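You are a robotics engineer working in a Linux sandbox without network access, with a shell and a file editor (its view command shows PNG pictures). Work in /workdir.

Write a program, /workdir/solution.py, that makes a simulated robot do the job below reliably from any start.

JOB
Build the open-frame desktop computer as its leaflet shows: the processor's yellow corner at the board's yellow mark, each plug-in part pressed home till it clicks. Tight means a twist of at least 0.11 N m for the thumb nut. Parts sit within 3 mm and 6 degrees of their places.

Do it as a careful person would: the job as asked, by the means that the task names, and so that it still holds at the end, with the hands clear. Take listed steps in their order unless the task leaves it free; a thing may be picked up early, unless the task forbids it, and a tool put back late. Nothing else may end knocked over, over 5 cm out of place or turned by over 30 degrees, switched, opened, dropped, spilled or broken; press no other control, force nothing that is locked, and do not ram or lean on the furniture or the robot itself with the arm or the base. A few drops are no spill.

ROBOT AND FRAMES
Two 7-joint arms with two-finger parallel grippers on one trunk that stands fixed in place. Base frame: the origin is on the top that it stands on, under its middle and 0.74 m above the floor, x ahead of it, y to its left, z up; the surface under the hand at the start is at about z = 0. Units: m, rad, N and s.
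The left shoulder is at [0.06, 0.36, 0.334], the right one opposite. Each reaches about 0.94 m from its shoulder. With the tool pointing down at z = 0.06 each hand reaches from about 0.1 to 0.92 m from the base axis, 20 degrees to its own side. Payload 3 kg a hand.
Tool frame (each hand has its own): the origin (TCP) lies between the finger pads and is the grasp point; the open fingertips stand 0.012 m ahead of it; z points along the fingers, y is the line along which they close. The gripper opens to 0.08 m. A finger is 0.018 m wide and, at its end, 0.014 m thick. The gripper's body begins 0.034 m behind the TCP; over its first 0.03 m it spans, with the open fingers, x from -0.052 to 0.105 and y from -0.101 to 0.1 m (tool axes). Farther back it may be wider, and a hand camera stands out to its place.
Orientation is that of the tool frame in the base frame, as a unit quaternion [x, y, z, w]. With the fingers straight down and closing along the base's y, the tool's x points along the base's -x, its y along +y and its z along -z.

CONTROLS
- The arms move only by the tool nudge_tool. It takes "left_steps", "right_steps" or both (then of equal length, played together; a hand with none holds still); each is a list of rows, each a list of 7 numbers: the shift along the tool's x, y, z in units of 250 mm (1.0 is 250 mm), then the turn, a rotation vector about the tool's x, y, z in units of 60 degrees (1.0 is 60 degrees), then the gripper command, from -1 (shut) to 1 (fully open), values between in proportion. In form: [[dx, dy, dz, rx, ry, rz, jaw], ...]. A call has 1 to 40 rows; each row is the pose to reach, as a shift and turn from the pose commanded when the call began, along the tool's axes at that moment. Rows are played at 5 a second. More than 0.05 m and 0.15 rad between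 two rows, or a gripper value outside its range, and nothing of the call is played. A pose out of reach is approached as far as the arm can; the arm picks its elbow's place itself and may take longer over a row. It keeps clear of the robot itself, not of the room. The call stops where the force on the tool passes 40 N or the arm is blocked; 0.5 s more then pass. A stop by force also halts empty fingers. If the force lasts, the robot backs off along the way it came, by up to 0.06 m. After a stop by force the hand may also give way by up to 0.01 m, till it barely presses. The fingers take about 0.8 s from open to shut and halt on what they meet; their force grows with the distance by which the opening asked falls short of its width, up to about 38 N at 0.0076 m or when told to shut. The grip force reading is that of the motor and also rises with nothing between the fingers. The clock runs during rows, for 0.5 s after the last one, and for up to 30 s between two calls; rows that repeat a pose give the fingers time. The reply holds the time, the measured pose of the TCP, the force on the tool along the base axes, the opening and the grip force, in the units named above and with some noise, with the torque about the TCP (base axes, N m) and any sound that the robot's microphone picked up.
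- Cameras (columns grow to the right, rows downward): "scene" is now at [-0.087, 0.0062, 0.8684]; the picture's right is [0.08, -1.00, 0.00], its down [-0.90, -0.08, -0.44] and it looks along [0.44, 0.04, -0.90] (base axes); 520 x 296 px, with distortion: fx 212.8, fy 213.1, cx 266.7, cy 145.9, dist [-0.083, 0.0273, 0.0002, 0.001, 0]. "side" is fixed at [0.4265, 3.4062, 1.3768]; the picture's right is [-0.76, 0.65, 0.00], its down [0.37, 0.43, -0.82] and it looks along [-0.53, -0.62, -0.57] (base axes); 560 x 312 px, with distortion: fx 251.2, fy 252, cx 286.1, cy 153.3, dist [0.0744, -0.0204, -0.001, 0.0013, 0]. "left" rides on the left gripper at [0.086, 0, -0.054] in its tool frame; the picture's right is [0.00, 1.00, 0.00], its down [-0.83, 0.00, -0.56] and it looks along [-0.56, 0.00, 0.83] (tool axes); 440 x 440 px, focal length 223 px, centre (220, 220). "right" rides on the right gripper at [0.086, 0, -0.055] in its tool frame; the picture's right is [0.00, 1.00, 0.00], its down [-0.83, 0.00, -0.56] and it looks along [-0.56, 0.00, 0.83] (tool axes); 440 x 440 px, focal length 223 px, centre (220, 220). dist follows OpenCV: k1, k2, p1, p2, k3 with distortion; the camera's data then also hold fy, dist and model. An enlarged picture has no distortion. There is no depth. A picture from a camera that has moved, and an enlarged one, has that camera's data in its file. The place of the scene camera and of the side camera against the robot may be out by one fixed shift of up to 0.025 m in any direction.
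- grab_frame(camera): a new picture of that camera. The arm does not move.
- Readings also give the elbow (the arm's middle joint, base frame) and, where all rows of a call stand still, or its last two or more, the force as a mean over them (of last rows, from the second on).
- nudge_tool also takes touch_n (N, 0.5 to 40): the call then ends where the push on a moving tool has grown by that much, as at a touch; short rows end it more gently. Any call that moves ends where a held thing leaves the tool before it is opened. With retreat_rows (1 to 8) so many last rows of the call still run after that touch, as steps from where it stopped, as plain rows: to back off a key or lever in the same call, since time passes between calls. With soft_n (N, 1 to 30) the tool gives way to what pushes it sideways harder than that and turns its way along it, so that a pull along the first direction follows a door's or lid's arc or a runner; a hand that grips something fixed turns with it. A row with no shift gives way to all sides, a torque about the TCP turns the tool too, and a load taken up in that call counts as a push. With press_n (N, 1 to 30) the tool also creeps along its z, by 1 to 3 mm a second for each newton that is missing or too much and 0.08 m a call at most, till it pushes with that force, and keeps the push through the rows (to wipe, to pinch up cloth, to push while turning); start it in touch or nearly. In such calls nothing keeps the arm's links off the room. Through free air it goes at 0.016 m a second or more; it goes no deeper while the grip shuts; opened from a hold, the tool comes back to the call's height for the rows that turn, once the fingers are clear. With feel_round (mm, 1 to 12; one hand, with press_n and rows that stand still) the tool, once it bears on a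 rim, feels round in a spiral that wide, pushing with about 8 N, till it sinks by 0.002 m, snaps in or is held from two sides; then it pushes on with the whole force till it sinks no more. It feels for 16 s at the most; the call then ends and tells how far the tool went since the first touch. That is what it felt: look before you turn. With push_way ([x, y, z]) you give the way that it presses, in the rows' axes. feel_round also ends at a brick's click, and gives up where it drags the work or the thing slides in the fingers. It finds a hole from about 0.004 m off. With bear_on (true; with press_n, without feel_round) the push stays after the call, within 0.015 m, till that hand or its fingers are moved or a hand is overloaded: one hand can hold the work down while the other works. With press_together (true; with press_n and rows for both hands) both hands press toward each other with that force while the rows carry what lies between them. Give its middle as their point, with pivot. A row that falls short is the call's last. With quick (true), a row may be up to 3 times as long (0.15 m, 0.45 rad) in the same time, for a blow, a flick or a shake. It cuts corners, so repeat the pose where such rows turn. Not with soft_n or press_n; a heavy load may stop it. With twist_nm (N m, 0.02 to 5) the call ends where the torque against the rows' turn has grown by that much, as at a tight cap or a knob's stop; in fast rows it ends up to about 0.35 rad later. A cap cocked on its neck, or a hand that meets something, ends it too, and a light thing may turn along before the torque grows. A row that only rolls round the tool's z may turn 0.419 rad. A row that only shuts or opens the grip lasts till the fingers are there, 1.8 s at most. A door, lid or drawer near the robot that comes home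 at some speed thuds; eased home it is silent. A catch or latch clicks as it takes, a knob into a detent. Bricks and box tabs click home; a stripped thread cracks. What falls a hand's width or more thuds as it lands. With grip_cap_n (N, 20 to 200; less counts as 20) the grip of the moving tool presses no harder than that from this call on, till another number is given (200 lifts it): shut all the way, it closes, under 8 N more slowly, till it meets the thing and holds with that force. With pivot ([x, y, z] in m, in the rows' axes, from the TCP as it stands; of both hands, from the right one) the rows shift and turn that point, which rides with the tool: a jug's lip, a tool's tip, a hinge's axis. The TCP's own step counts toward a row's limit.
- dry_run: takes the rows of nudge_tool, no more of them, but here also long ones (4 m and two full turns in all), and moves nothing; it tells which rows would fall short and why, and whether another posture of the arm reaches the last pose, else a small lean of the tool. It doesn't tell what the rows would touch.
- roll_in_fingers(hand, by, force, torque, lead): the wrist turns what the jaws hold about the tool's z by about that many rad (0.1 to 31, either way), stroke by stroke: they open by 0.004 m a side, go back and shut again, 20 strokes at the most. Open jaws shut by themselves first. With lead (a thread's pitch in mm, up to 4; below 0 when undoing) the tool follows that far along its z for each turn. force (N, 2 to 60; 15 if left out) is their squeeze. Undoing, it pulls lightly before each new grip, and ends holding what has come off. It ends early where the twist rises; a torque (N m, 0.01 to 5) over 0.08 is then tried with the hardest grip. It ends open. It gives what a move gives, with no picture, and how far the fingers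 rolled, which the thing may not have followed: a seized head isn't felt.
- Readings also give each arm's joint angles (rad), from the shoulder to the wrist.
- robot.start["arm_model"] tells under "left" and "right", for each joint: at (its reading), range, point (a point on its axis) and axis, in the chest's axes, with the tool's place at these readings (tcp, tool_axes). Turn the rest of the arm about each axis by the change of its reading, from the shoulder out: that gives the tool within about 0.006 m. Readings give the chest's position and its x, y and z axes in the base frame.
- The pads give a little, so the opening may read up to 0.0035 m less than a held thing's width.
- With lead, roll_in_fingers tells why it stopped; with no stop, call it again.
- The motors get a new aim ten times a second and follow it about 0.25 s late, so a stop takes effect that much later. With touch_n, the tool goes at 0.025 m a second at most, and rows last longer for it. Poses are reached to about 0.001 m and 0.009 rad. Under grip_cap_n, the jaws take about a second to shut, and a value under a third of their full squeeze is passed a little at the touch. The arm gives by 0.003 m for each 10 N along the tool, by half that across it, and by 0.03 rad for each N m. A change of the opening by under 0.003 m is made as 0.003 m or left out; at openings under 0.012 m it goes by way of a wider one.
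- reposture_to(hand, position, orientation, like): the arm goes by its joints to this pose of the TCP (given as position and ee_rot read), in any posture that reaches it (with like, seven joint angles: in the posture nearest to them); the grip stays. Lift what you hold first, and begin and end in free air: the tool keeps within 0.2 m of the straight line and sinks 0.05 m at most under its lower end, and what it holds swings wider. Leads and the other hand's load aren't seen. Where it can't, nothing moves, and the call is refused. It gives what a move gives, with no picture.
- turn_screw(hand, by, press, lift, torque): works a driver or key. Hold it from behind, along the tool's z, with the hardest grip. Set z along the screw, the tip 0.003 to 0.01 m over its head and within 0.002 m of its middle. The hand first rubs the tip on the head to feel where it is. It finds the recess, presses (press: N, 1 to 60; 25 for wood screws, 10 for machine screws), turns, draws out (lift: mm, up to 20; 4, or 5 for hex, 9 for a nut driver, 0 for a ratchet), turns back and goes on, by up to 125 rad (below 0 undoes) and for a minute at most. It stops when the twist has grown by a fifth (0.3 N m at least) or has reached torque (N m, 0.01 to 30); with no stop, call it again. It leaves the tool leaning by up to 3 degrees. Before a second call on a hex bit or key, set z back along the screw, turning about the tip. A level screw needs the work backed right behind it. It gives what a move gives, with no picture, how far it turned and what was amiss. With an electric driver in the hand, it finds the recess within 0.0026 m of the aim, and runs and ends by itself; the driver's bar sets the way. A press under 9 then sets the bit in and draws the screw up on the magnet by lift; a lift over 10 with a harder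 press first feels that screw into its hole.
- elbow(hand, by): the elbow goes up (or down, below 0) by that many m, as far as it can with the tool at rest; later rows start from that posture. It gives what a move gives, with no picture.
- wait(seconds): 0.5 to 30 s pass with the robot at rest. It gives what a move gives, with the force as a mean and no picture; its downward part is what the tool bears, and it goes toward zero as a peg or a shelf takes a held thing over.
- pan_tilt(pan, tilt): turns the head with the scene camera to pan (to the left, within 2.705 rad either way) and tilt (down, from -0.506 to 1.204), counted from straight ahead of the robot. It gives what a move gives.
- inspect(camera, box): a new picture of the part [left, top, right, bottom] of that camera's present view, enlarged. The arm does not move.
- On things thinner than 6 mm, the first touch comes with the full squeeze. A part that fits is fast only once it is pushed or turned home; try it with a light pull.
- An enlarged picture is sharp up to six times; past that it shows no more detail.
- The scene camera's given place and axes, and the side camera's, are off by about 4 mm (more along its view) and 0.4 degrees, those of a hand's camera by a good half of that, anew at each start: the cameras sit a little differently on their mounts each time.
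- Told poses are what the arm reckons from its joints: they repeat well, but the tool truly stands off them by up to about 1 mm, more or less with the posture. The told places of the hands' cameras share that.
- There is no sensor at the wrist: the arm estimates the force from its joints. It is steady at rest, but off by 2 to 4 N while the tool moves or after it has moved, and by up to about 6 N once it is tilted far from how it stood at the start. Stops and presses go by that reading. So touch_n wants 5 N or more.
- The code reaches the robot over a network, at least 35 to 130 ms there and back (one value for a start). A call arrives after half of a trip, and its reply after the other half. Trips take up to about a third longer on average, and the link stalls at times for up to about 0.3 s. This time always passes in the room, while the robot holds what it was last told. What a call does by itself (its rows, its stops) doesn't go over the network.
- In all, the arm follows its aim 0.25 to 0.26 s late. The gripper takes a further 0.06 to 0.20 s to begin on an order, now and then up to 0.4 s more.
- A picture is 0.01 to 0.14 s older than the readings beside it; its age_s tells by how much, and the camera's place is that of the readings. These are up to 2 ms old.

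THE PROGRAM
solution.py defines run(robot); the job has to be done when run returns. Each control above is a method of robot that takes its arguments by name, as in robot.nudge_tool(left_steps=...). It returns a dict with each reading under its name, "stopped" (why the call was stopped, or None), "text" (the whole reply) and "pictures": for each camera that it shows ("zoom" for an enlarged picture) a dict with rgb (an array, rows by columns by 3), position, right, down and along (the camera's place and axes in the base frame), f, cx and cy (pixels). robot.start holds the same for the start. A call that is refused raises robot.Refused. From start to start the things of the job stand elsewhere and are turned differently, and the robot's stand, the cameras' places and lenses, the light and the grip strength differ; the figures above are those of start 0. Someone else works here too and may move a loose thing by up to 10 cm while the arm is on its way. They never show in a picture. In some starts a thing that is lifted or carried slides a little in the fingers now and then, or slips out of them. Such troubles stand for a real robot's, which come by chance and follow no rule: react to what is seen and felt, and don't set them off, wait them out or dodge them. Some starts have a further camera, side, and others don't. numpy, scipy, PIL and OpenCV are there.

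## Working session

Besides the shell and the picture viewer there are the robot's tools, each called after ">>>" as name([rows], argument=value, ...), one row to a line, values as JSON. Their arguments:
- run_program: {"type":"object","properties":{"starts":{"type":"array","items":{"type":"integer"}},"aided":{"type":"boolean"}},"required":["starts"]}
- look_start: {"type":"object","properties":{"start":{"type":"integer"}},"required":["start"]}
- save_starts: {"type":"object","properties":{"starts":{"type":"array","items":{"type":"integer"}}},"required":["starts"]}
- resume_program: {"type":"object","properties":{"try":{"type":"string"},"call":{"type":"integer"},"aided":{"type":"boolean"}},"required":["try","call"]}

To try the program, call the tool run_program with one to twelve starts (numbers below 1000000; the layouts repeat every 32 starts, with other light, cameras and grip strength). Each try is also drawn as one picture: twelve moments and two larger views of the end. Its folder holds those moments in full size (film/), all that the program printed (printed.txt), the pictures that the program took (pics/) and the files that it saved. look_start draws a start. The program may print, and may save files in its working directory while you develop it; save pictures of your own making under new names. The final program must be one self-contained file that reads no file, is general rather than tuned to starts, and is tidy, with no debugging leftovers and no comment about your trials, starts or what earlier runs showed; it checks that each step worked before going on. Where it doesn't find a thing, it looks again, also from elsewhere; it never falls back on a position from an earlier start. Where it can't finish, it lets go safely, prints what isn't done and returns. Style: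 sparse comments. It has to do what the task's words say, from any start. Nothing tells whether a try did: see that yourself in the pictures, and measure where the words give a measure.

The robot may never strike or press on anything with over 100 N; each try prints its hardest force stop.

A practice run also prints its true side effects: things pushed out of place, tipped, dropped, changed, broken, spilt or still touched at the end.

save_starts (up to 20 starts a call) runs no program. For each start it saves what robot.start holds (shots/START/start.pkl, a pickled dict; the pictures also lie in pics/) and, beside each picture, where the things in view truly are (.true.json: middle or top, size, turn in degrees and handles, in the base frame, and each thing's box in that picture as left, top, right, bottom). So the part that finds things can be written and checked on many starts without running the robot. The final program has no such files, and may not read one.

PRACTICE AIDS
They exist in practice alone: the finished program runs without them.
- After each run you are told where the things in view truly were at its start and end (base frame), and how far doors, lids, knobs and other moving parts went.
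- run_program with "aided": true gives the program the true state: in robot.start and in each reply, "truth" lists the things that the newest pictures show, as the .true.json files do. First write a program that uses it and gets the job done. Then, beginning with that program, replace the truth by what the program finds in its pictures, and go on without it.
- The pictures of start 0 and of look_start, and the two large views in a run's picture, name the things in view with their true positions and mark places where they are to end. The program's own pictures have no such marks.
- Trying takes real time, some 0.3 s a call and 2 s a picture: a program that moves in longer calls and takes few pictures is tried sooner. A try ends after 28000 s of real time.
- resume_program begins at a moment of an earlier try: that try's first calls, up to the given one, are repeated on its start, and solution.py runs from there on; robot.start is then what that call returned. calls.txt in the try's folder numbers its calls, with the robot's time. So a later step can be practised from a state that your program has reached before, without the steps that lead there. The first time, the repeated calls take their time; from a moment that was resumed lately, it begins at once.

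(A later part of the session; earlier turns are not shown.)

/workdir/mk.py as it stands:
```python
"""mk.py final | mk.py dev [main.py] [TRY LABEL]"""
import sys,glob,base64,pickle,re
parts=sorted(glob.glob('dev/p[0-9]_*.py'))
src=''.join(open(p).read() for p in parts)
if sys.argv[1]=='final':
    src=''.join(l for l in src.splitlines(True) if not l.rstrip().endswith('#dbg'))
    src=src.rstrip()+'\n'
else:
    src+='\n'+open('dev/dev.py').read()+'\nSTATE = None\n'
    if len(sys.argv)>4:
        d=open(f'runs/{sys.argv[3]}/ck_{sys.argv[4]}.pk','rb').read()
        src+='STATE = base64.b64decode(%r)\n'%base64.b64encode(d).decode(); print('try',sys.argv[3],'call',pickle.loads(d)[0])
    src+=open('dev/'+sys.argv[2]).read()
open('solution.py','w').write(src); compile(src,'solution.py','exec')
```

View /workdir/runs/044_start42/film.png

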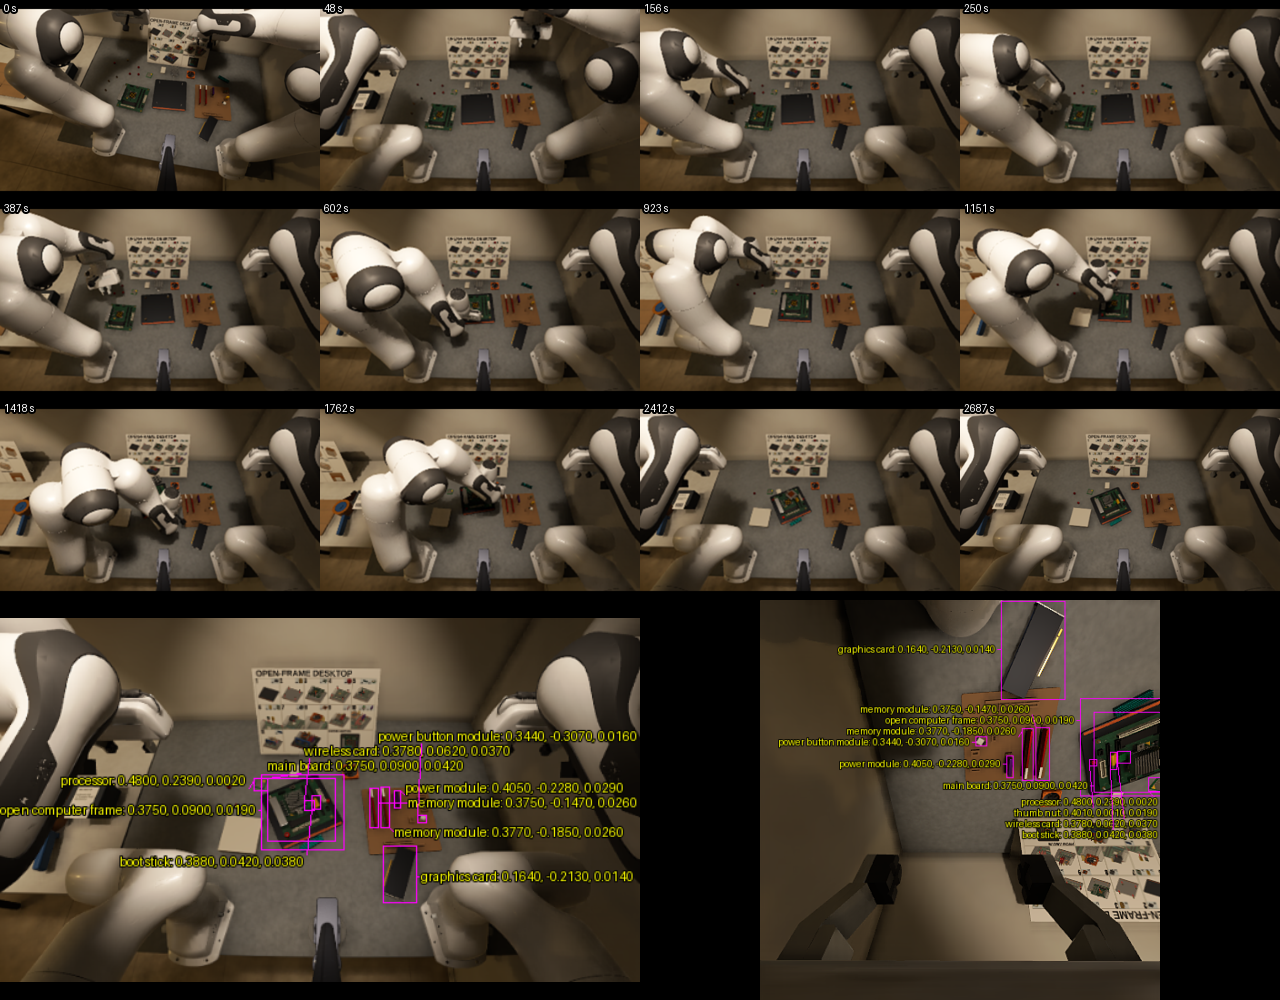

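```bash
cd /workdir && grep -v -E "^(regard|room|width|  |push)" runs/044_start42/log.txt | cut -c1-200 | head -60; cat runs/044_start42/printed.txt | head
```

```text
leads heat sink 2.9,482.9,236.3,30.1,71.7 2.3,588.8,-58.7,53.5,90.0 2.1,590.0,-54.4,49.7,90.0 1.9,587.7,-58.6,53.5,90.0 1.3,590.2,-53.6,42.5,90.0 0.7,457.7,47.6,40.9,90.0
leads heat sink 4.0,587.6,13.9,42.4,90.0 3.6,590.7,-64.6,51.1,90.0 2.6,375.4,129.0,40.8,90.0 2.3,591.1,195.6,49.0,78.6 1.4,584.4,-86.7,39.1,82.5 0.4,282.0,221.2,59.4,81.8
#1297 reposture_to {} z 196.0 F 2.8,-0.5,1.0 Mz 0.0 w 0.0 stopped (left hand): the held thing left the tool; the commanded pose is now the measured one
leads heat sink 7.6,419.1,85.3,79.9,178.2 3.4,-62.4,445.9,41.0,96.4 2.6,-65.5,196.6,35.1,101.8 2.4,-55.8,-260.0,37.0,142.0 1.7,0.4,-468.4,28.1,90.0 1.3,1.1,-488.7,42.5,90.0
FOUND heat sink 0.57 415.9,81.8,81.3,174.0,-5.3,-46.7 415.6,79.0,61.5
plan heat sink 4.87 right grip 19.0,0.0,18.0,0.0,0.0,0.0 depth 22 open 72.0 428.6,65.5,65.2,174.0,-5.3,-46.7 0.0,0.0,24.0,180.0,0.0,90.0
locate heat sink 0.76 0.35 416.9,81.9,82.1,171.3,-4.8,-46.7 moved 0.3,-0.4,0.9,-1.5,2.3,-0.2
locate heat sink 0.66 0.35 416.7,81.8,81.4,171.6,-4.5,-46.7 moved -0.2,0.0,-0.7,0.4,-0.0,-0.0
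meetings 1.8,1.8,1.8,1.9,1.9,1.9,1.9,1.9,1.9,1.9,1.9,1.9,2.0,2.0,2.1,2.1,2.1,2.2,2.2,2.2,2.2,2.2,2.3,2.5,2.6,2.8,3.0,3.3,4.2,5.3
locate heat sink 0.54 0.2 442.6,-19.9,337.3,-76.1,62.3,19.6 moved 0.0,0.2,-0.6,0.0,0.6,-1.2
base 0.21 5.6,6.7,0.3 353.7,51.0,30.1,-86.1
find base 0.46 375.0,91.6,29.8,0.0,-0.1,-63.8
base 0.31 1.2,-5.6,1.3 376.3,85.9,31.1,-63.3 wide 0.38 -0.8,-1.9,2.3
base 0.36 0.1,0.2,0.4 374.1,89.9,32.6,-64.3
rise 0.0 depth 22.0
#1440 nudge_tool {'touch_n': 7} z 68.0 F -0.3,1.6,3.0 Mz 0.02 w 55.9 stopped in row 7 (left hand): TOUCH (on line)
lowered 0 0 -0.8,0.2,4.5 4.8
#1445 nudge_tool {} z 66.0 F -1.8,0.2,15.7 Mz 0.1 w 55.9 heard: snap
== checkpoint sink call 1449 t 2585.7 real 292
LOST processor block 530.0,120.0,0.0,0.0,0.0,89.9
leads processor block 6.4,481.0,163.6,26.0,90.0 6.1,469.0,173.3,7.0,0.0 6.1,462.7,175.0,26.0,90.0 6.1,481.0,163.6,26.0,90.0 6.1,469.0,173.3,7.0,180.0 5.8,462.7,175.0,26.0,90.0
FOUND processor block 0.88 469.3,172.6,0.0,1.1,-1.3,111.0 469.4,172.5,7.0
plan processor block 6.79 left grip 0.0,-3.1,17.6,180.0,-15.0,90.0 depth 8 open 48.0 472.6,173.4,17.5,178.7,-16.1,-158.7 None
locate processor block 0.78 0.12 469.5,173.1,-1.3,1.1,-1.2,111.1 moved 0.2,0.6,-1.4,-0.0,0.0,0.2
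locate processor block 0.68 0.2 469.5,172.9,0.2,1.1,-1.1,111.3 moved 0.0,-0.2,1.6,-0.1,-0.1,0.2
#1498 nudge_tool {'touch_n': 6} z 22.4 F 0.1,1.7,0.3 Mz 0.27 w 31.1 stopped in row 9 (left hand): TOUCH (on line)
LOST processor block 530.2,120.2,0.2,-0.2,0.1,90.1
FOUND processor block 0.9 526.8,120.2,13.8,-180.0,-0.0,89.7 526.8,120.2,6.8
== checkpoint 0 call 1509 t 2676.8 real 364
END 1511 2687.3 []
[]
```

```bash
cd /workdir && python3 mk.py final && awk 'length>120' solution.py | wc -l && awk 'length>125 {print FILENAME":"NR": "$0}' solution.py
```

```text
74
solution.py:492:         steps = [soft(2 * norm(dx * np.cos(a) + dy * np.sin(a), axis=-1)) for a in np.arange(8, dtype=np.float32) * np.pi / 8]
solution.py:698:                    disc(0, 0, 25.8, -0.01, 'black', 48), block(0, 0, 26, 1.5, -0.1, 0, 'orange'), block(0, 0, 1.5, 26, -0.1, 0, 'orange')]
solution.py:711:                               box(-54, 90, -17, -0.8, 11, 65.5, 'blue', bevel=0.8), box(-59.3, -58, -17, 1.8, 9, 70, 'steel')],
solution.py:717: STOCKED = Part('card holder', HOLDER.shape.solids + [s.moved(T) for part, T in IN_HOLDER for s in part.shape.solids], step=2.5)
solution.py:761:     """Where in a view each of a part's paints shows better than the known things explain, in patches no bigger than the part."""
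solution.py:775:             self.maps[FINS] = 0.6 * cv2.morphologyEx(np.float32(likeness(tones, FINS, under)), cv2.MORPH_OPEN, np.ones((8, 8)))
solution.py:830:         best = np.concatenate([ids[np.argsort(-scores[ids])[:int(100 * spread) + 2]] for ids in map(np.flatnonzero, ups == np.c_[:6])])
solution.py:1048:         low, high = np.fmin(low + (0.45, 0.58, 0.7, 0.5, 0.2, 0.2, 0.1), ends.min(0)), np.fmax(high - (0.45, 0.5, 0.7, 0.1, 0.2, 0.5, 0.1), ends.max(0))
solution.py:1126:     ends = np.array([(edge + np.outer((1, 1, 0), (0, opening / 2, 0))) * (1, side, 1) for edge in PAD_EDGES for side in (-1, 1)])
solution.py:1318:         if gap(self.T, self.home)[0] > 20 and not any(self.go(shifted(self.home, x, 0, z)) for x, z in ((0, 0), (90, 20), (170, -60))):
solution.py:1413:         return [(T @ pose(*shape.middle), shape.half) for shape, T in self.standing() if shape not in (LEAFLET.shape, FOOTING.shape)]
solution.py:1462:         return max(((fit.score + 0.5 * sight.painted(part.shape, fit.T)[0], fit.T) for fit in fits), key=lambda pair: pair[0])
solution.py:1467:         self.room = [(pose(foot + 675, 0, 0), np.array([500, 2000, 2000])), (pose(0, y - 1122, 0), np.array([2000, 500, 2000])),
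solution.py:1489:                         eye = np.r_[(1 - pull) * np.array([x, y]) + pull * np.array([340, 250 * side]), 470 - 40 * (phase % 3)]
solution.py:1530:                 if score > share * LOOSE[part][1] and part in self.missing() and self.vacant(part, apply(T, part.shape.middle)):
solution.py:1565:         found += [settle(relief, traces, part, place, part.radius / 2 + 8, 400)[0] for place in traces_on(relief, traces, part)]
solution.py:1759:             options.append((tightness(room if room > 0.3 else min(0.3, room + self.slack)) + (0.7 + rise / 3 if rise else 0), rise))
solution.py:1853:         cost = 8 / (hold + 0.01) + 20 * skew + abs(v[1]) / 40 + abs(v[2]) / 15 + abs(v[3]) / 40 + (abs(middle) + abs(aside)) / 6
solution.py:1856:             free = min([ball_distance(wrist, STAND).min() - 20] + [box_distance(wrist, *b).min() for b in self.bench.room]) - 55
solution.py:1877:         (cost, extra, tool), arm = min(((self.easiest(arm, options), arm) for arm in self.bench.arms), key=lambda pair: pair[0][0])
solution.py:1953:             Seat(BUTTON, board, (76, -46, 1.5), 7.5), Seat(POWER, board, (77, 4, 2), 10), Seat(CARD, board, (-11, -71, 2.5), 9)]
solution.py:2082:             fits = [fit] + [search(shape, [fit.T @ turn], views, grid((3, 3, 0), 1.5), (3, 3, 1, 0.3, 0.3, 2), 'table', 1.5, axes)
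solution.py:2098:         for swings, shifts, free in [(range(-8, 9, 2) if long else [0], slides, (0.4, 0.4, 2, tilt, 2 if long else tilt, tilt)),
solution.py:2099:                                      (range(-42, 43, 3), grid((12, 0, 12), 1) @ arm.T[:3, :3].T, (2, 0.4, 2, tilt, 3, tilt))]:
solution.py:2100:             slid = search(shape, [arm.T @ pose(ry=angle) @ thing.local for angle in swings], views, shifts, free, 'any', 1, arm.T, 6)
solution.py:2173:                     and clearance(hand_shape(round(opening)), planned, [(other.part.shape, other.T)]) < 5 and other.part.radius < 100):
solution.py:2236:             if near(before, thing.local, 15, 10) and between(giver.grip, grip) > -0.7 and self.grasp(taker, thing, grip, grip.width + 10):
solution.py:2299:             room = min(room_for(shifted(tool, z=8), opening, planner.things), clearance(shape, tool @ thing.local, planner.things))
solution.py:2350:             return search(base.part.shape, guesses, views, grid((reach, reach, 0), grain), (3, 3, 1, 0, 0, 1), 'table', grain, pose(*place))
solution.py:2524:                 options += [Stroke(self.bench.board, tool, (aside, lean), low, high)] * int(high - low >= 10 and abs(aside - lean / 12) <= 4)
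solution.py:2573:             fit = search(NUT.shape, [nut.T], views, grid((0, 1, 5), 0.5) @ upright[:3, :3].T, (0.1, 1, 2, 0, 0, 0), 'any', 0.5, upright)
```

```bash
cd /workdir && cp -r dev bak/dev_c15b && for f in dev/p[0-9]_*.py; do awk -v f=$f 'length>120 && !/#dbg$/ {print substr(f,5,7)":"NR": "$0}' $f; done
```

```text
p1_fit.:260:             trust = np.full(len(o.uv), min(1.0, 100 / o.weight.sum()) / (0.4 * max(1.0, span * np.median(o.scale))) ** 2)
p2_find:79:         steps = [soft(2 * norm(dx * np.cos(a) + dy * np.sin(a), axis=-1)) for a in np.arange(8, dtype=np.float32) * np.pi / 8]
p2_find:80:         self.layers = {k: self.seen * cv2.dilate(steps[k] - 0.6 * steps[k - 4], np.ones((3, 3)))[::2, ::2] for k in range(8)}
p2_find:100:             for (i, j), key, w in zip(np.round(flat @ pose(rz=yaw)[:2, :2].T).astype(int) + pad, [*keys, *paints], weights):
p2_part:85: FOOTING = Part('robot', [lathe(0, 0, [(54, 0), (54, 20), (44, 70)], 'frame'), box(-80, 68, -30, 30, 60, 135, 'black')] + [
p2_part:104: PROCESSOR = Part('processor', [block(0, 0, 20, 20, 0, 1.4, 'pcb'), block(0, 0, 16.5, 16.5, 1.4, 4.5, 'steel', bevel=0.35),
p2_part:120:                    disc(0, 0, 25.8, -0.01, 'black', 48), block(0, 0, 26, 1.5, -0.1, 0, 'orange'), block(0, 0, 1.5, 26, -0.1, 0, 'orange')]
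p2_part:126: POWER = Part('power module', [block(0, 0, 3.4, 24, 0, 11, 'black'), block(0, 0, 4.5, 25, 10.5, 40, 'purple', bevel=0.6)],
p2_part:133:                               box(-54, 90, -17, -0.8, 11, 65.5, 'blue', bevel=0.8), box(-59.3, -58, -17, 1.8, 9, 70, 'steel')],
p2_part:139: STOCKED = Part('card holder', HOLDER.shape.solids + [s.moved(T) for part, T in IN_HOLDER for s in part.shape.solids], step=2.5)
p2_stra:23:         return (P[..., 2] - self.heights[i.clip(0, len(self.heights) - 1), j.clip(0, self.heights.shape[1] - 1)]).min(-1)
p2_stra:42:     """Where in a view each of a part's paints shows better than the known things explain, in patches no bigger than the part."""
p2_stra:56:             self.maps[FINS] = 0.6 * cv2.morphologyEx(np.float32(likeness(tones, FINS, under)), cv2.MORPH_OPEN, np.ones((8, 8)))
p2_stra:101:         middles = spots - np.outer(relief.gap(skin(part)[0] @ R.transpose(0, 2, 1) + spots[:, None] * (1, 1, 0)), (0, 0, 1))
p2_stra:105:     turns = Rotation.from_rotvec(np.outer(rng.uniform(0, 7, 3 * count), (0, 0, 1))) * lying[rng.integers(6, size=3 * count)]
p2_stra:111:         best = np.concatenate([ids[np.argsort(-scores[ids])[:int(100 * spread) + 2]] for ids in map(np.flatnonzero, ups == np.c_[:6])])
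p3_arm.:6: HAND_BALLS = np.array([(0, y, -68, 38) for y in (-68, -23, 23, 68)] + [(82, 0, -66, 33), (45, 0, -88, 22), (-38, 0, -63, 26)]
p3_arm.:95:         seeds = [(s, heading, 0.25, 0, 2.3, 0, 0.9, roll) for s in (0, -90, 90, -190, 190) for roll in (-2.6, -0.8, 1.0)]
p3_arm.:174:         low, high = np.fmin(low + (0.45, 0.58, 0.7, 0.5, 0.2, 0.2, 0.1), ends.min(0)), np.fmax(high - (0.45, 0.5, 0.7, 0.1, 0.2, 0.5, 0.1), ends.max(0))
p4_hand:14:     return Shape(solids + [Solid([(a * x, side * (opening / 2 + y), z) for x, y, z in outline for a in (-1, 1)], 'finger')
p4_hand:33:                 least = min(least, other.distance(corners).min(), shape.distance(apply(back @ S, edges)).min(initial=least))
p4_hand:45:     ends = np.array([(edge + np.outer((1, 1, 0), (0, opening / 2, 0))) * (1, side, 1) for edge in PAD_EDGES for side in (-1, 1)])
p4_hand:105:         steps = [[*(untwist(inv(self.aim) @ T) / np.repeat([250, 60], 3)).tolist(), float(jaw) / 40 - 1] for T, jaw in rows]
p4_hand:204:         stops = [q for a, b in zip(path, path[1:]) for q in np.linspace(a, b, int(np.abs(b - a)[:6].max() / 1.2) + 2)[1:]]
p4_hand:239:         if gap(self.T, self.home)[0] > 20 and not any(self.go(shifted(self.home, x, 0, z)) for x, z in ((0, 0), (90, 20), (170, -60))):
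p5_benc:46:         return [(thing.part.shape, thing.T) for thing in self.things if thing not in but and not isinstance(thing.on, Arm)]
p5_benc:52:         return [(T @ pose(*shape.middle), shape.half) for shape, T in self.standing() if shape not in (LEAFLET.shape, FOOTING.shape)]
p5_benc:57:             view.others = self.standing(*but, *view.moving) + [pair for key, pair in view.moving.items() if key not in but]
p5_benc:87:         mat = search(MAT.shape, [shifted(leaflet.T, 180)], [wide], grid((60, 60, 0), 6), (8, 8, 15, 0.1, 0.1, 0.5), 'any', 6)
p5_benc:102:         return max(((fit.score + 0.5 * sight.painted(part.shape, fit.T)[0], fit.T) for fit in fits), key=lambda pair: pair[0])
p5_benc:107:         self.room = [(pose(foot + 675, 0, 0), np.array([500, 2000, 2000])), (pose(0, y - 1122, 0), np.array([2000, 500, 2000])),
p5_benc:129:                         eye = np.r_[(1 - pull) * np.array([x, y]) + pull * np.array([340, 250 * side]), 470 - 40 * (phase % 3)]
p5_benc:137:         for arm in sorted(self.arms, key=lambda arm: (bool(arm.held), abs(norm(arm.chain.points[0, :2] - place[:2]) - 400))):
p5_benc:171:                 if score > share * LOOSE[part][1] and part in self.missing() and self.vacant(part, apply(T, part.shape.middle)):
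p5_benc:191:                            for view in self.look_down(place, height, span, 0, 0.4 * height * pose(rz=turn + 60)[:2, 0])])
p5_benc:207:         found += [settle(relief, traces, part, place, part.radius / 2 + 8, 400)[0] for place in traces_on(relief, traces, part)]
p5_benc:214:         """Looks for a part that is missing: at the poses `hints`, round the place where it was last, then everywhere."""
p5_benc:244:             views = self.dress(self.look_down(base.middle, 430, 260, turn), base, *(t for t in self.things if t.on is base))
p6_grip:9:     """Where a part belongs on its `base`. It meets the base `mouth` above there, and may be let go from `stands` down."""
p6_grip:81:     return any(shape.cast(apply(inv(T), eye), unit(sight)[None] @ T[:3, :3])[0][0] < norm(sight) - 3 for shape, T in things)
p6_grip:146:             cost = tightness(room_for(shifted(tool, z=4), 20, self.things) + self.slack) + 4 * hidden(upright, self.things)
p6_grip:152:             options.append((tightness(room if room > 0.3 else min(0.3, room + self.slack)) + (0.7 + rise / 3 if rise else 0), rise))
p6_grip:233:         """Judges a pinch given by yaw, lean, roll and a shift from the thing's middle: (cost, (grip, opening), tool)."""
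p6_grip:246:         cost = 8 / (hold + 0.01) + 20 * skew + abs(v[1]) / 40 + abs(v[2]) / 15 + abs(v[3]) / 40 + (abs(middle) + abs(aside)) / 6
p6_grip:249:             free = min([ball_distance(wrist, STAND).min() - 20] + [box_distance(wrist, *b).min() for b in self.bench.room]) - 55
p6_grip:271:         (cost, extra, tool), arm = min(((self.easiest(arm, options), arm) for arm in self.bench.arms), key=lambda pair: pair[0][0])
p7_job.:39:         rows = [(T, 0) for T in self.poses + self.poses[-1:]] + [(T, NUT_OPENING) for T in self.poses[::-1] + self.poses[:1]]
p7_job.:63:             Seat(BUTTON, board, (76, -46, 1.5), 7.5), Seat(POWER, board, (77, 4, 2), 10), Seat(CARD, board, (-11, -71, 2.5), 9)]
p7_job.:129:         """A part that fell near the processor's block may have knocked it away; seeing to that becomes the last step."""
p7_job.:131:             if thing.part is PAD and self.seats[-1].part is not PAD and gap(thing.T, fallen.T)[0] < fallen.part.radius + 100:
p7_job.:153:             if thing.part is SPACER and norm(thing.middle - apply(T, SPACER.shape.middle)) < 4 and abs(thing.T[2, 2]) > 0.98:
p7_job.:155:             if thing.part is not NUT and np.abs(off[:2]).max() < 1.6 and off[2] < seat.mouth - 0.8 and norm(off[3:]) < 4:
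p7_job.:193:             guesses = [turned(T, middle, rz=k * spin) for T in poses for k in (range(-spins, spins + 1) if spin else (0,))]
p7_job.:204:             fits = [fit] + [search(shape, [fit.T @ turn], views, grid((3, 3, 0), 1.5), (3, 3, 1, 0.3, 0.3, 2), 'table', 1.5, axes)
p7_job.:207:             fit = max(fits, key=lambda option: option.score - off_colour(shape, option.T, views) + 0.02 * (option is fit))
p7_job.:223:         for swings, shifts, free in [(range(-8, 9, 2) if long else [0], slides, (0.4, 0.4, 2, tilt, 2 if long else tilt, tilt)),
p7_job.:224:                                      (range(-42, 43, 3), grid((12, 0, 12), 1) @ arm.T[:3, :3].T, (2, 0.4, 2, tilt, 3, tilt))]:
p7_job.:225:             slid = search(shape, [arm.T @ pose(ry=angle) @ thing.local for angle in swings], views, shifts, free, 'any', 1, arm.T, 6)
p7_job.:283:         loose = [other for other in self.bench.things if other is not thing and other.part in needed and not other.fitted]
p7_job.:289:                 self.put_down(self.take(other, next(seat for seat in self.seats[::-1] if seat.part is other.part)), thing)
p7_job.:303:                     and clearance(hand_shape(round(opening)), planned, [(other.part.shape, other.T)]) < 5 and other.part.radius < 100):
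p7_job.:359:             cost, grip = min(((cost + tightness(between(giver.grip, second) + 0.7), second) for cost, second in seconds),
p7_job.:369:             if near(before, thing.local, 15, 10) and between(giver.grip, grip) > -0.7 and self.grasp(taker, thing, grip, grip.width + 10):
p7_job.:403:         free = np.min([box_distance(spots, *b) for b in bench.boxes() + bench.room] + [ball_distance(spots, STAND) - 100], 0)
p7_job.:434:             room = min(room_for(shifted(tool, z=8), opening, planner.things), clearance(shape, tool @ thing.local, planner.things))
p7_job.:486:             return search(base.part.shape, guesses, views, grid((reach, reach, 0), grain), (3, 3, 1, 0, 0, 1), 'table', grain, pose(*place))
p7_job.:504:         for side, aside, (far, high) in itertools.product((90, -90), (0, -25, 25), ((290, 170), (250, 130), (360, 220))):
p7_job.:515:         fit = search(base.part.shape, [base.T], views, grid((4, 4, 0), 1), (2, 2, 1, 0, 0, 0.5), 'table', 1, pose(*target))
p7_job.:521:             fit = search(thing.part.shape, guesses, self.bench.dress(views, thing), grid((5, 0, 5), 1) @ arm.T[:3, :3].T,
p7_job.:609:         """Pushes down by steps until it clicks, the force has grown from `rest` by `most` or the moment has left `level`."""
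p7_job.:674:                 options += [Stroke(self.bench.board, tool, (aside, lean), low, high)] * int(high - low >= 10 and abs(aside - lean / 12) <= 4)
p7_job.:681:         return [best, min(options, key=lambda s: s.low - s.worth / 99), max(options, key=lambda s: s.high + s.worth / 99)]
p7_job.:725:         """The frame may slide under the strokes, so the hand goes after the nut; where that shows badly, after the board."""
p7_job.:728:             fit = search(NUT.shape, [nut.T], views, grid((0, 1, 5), 0.5) @ upright[:3, :3].T, (0.1, 1, 2, 0, 0, 0), 'any', 0.5, upright)
```

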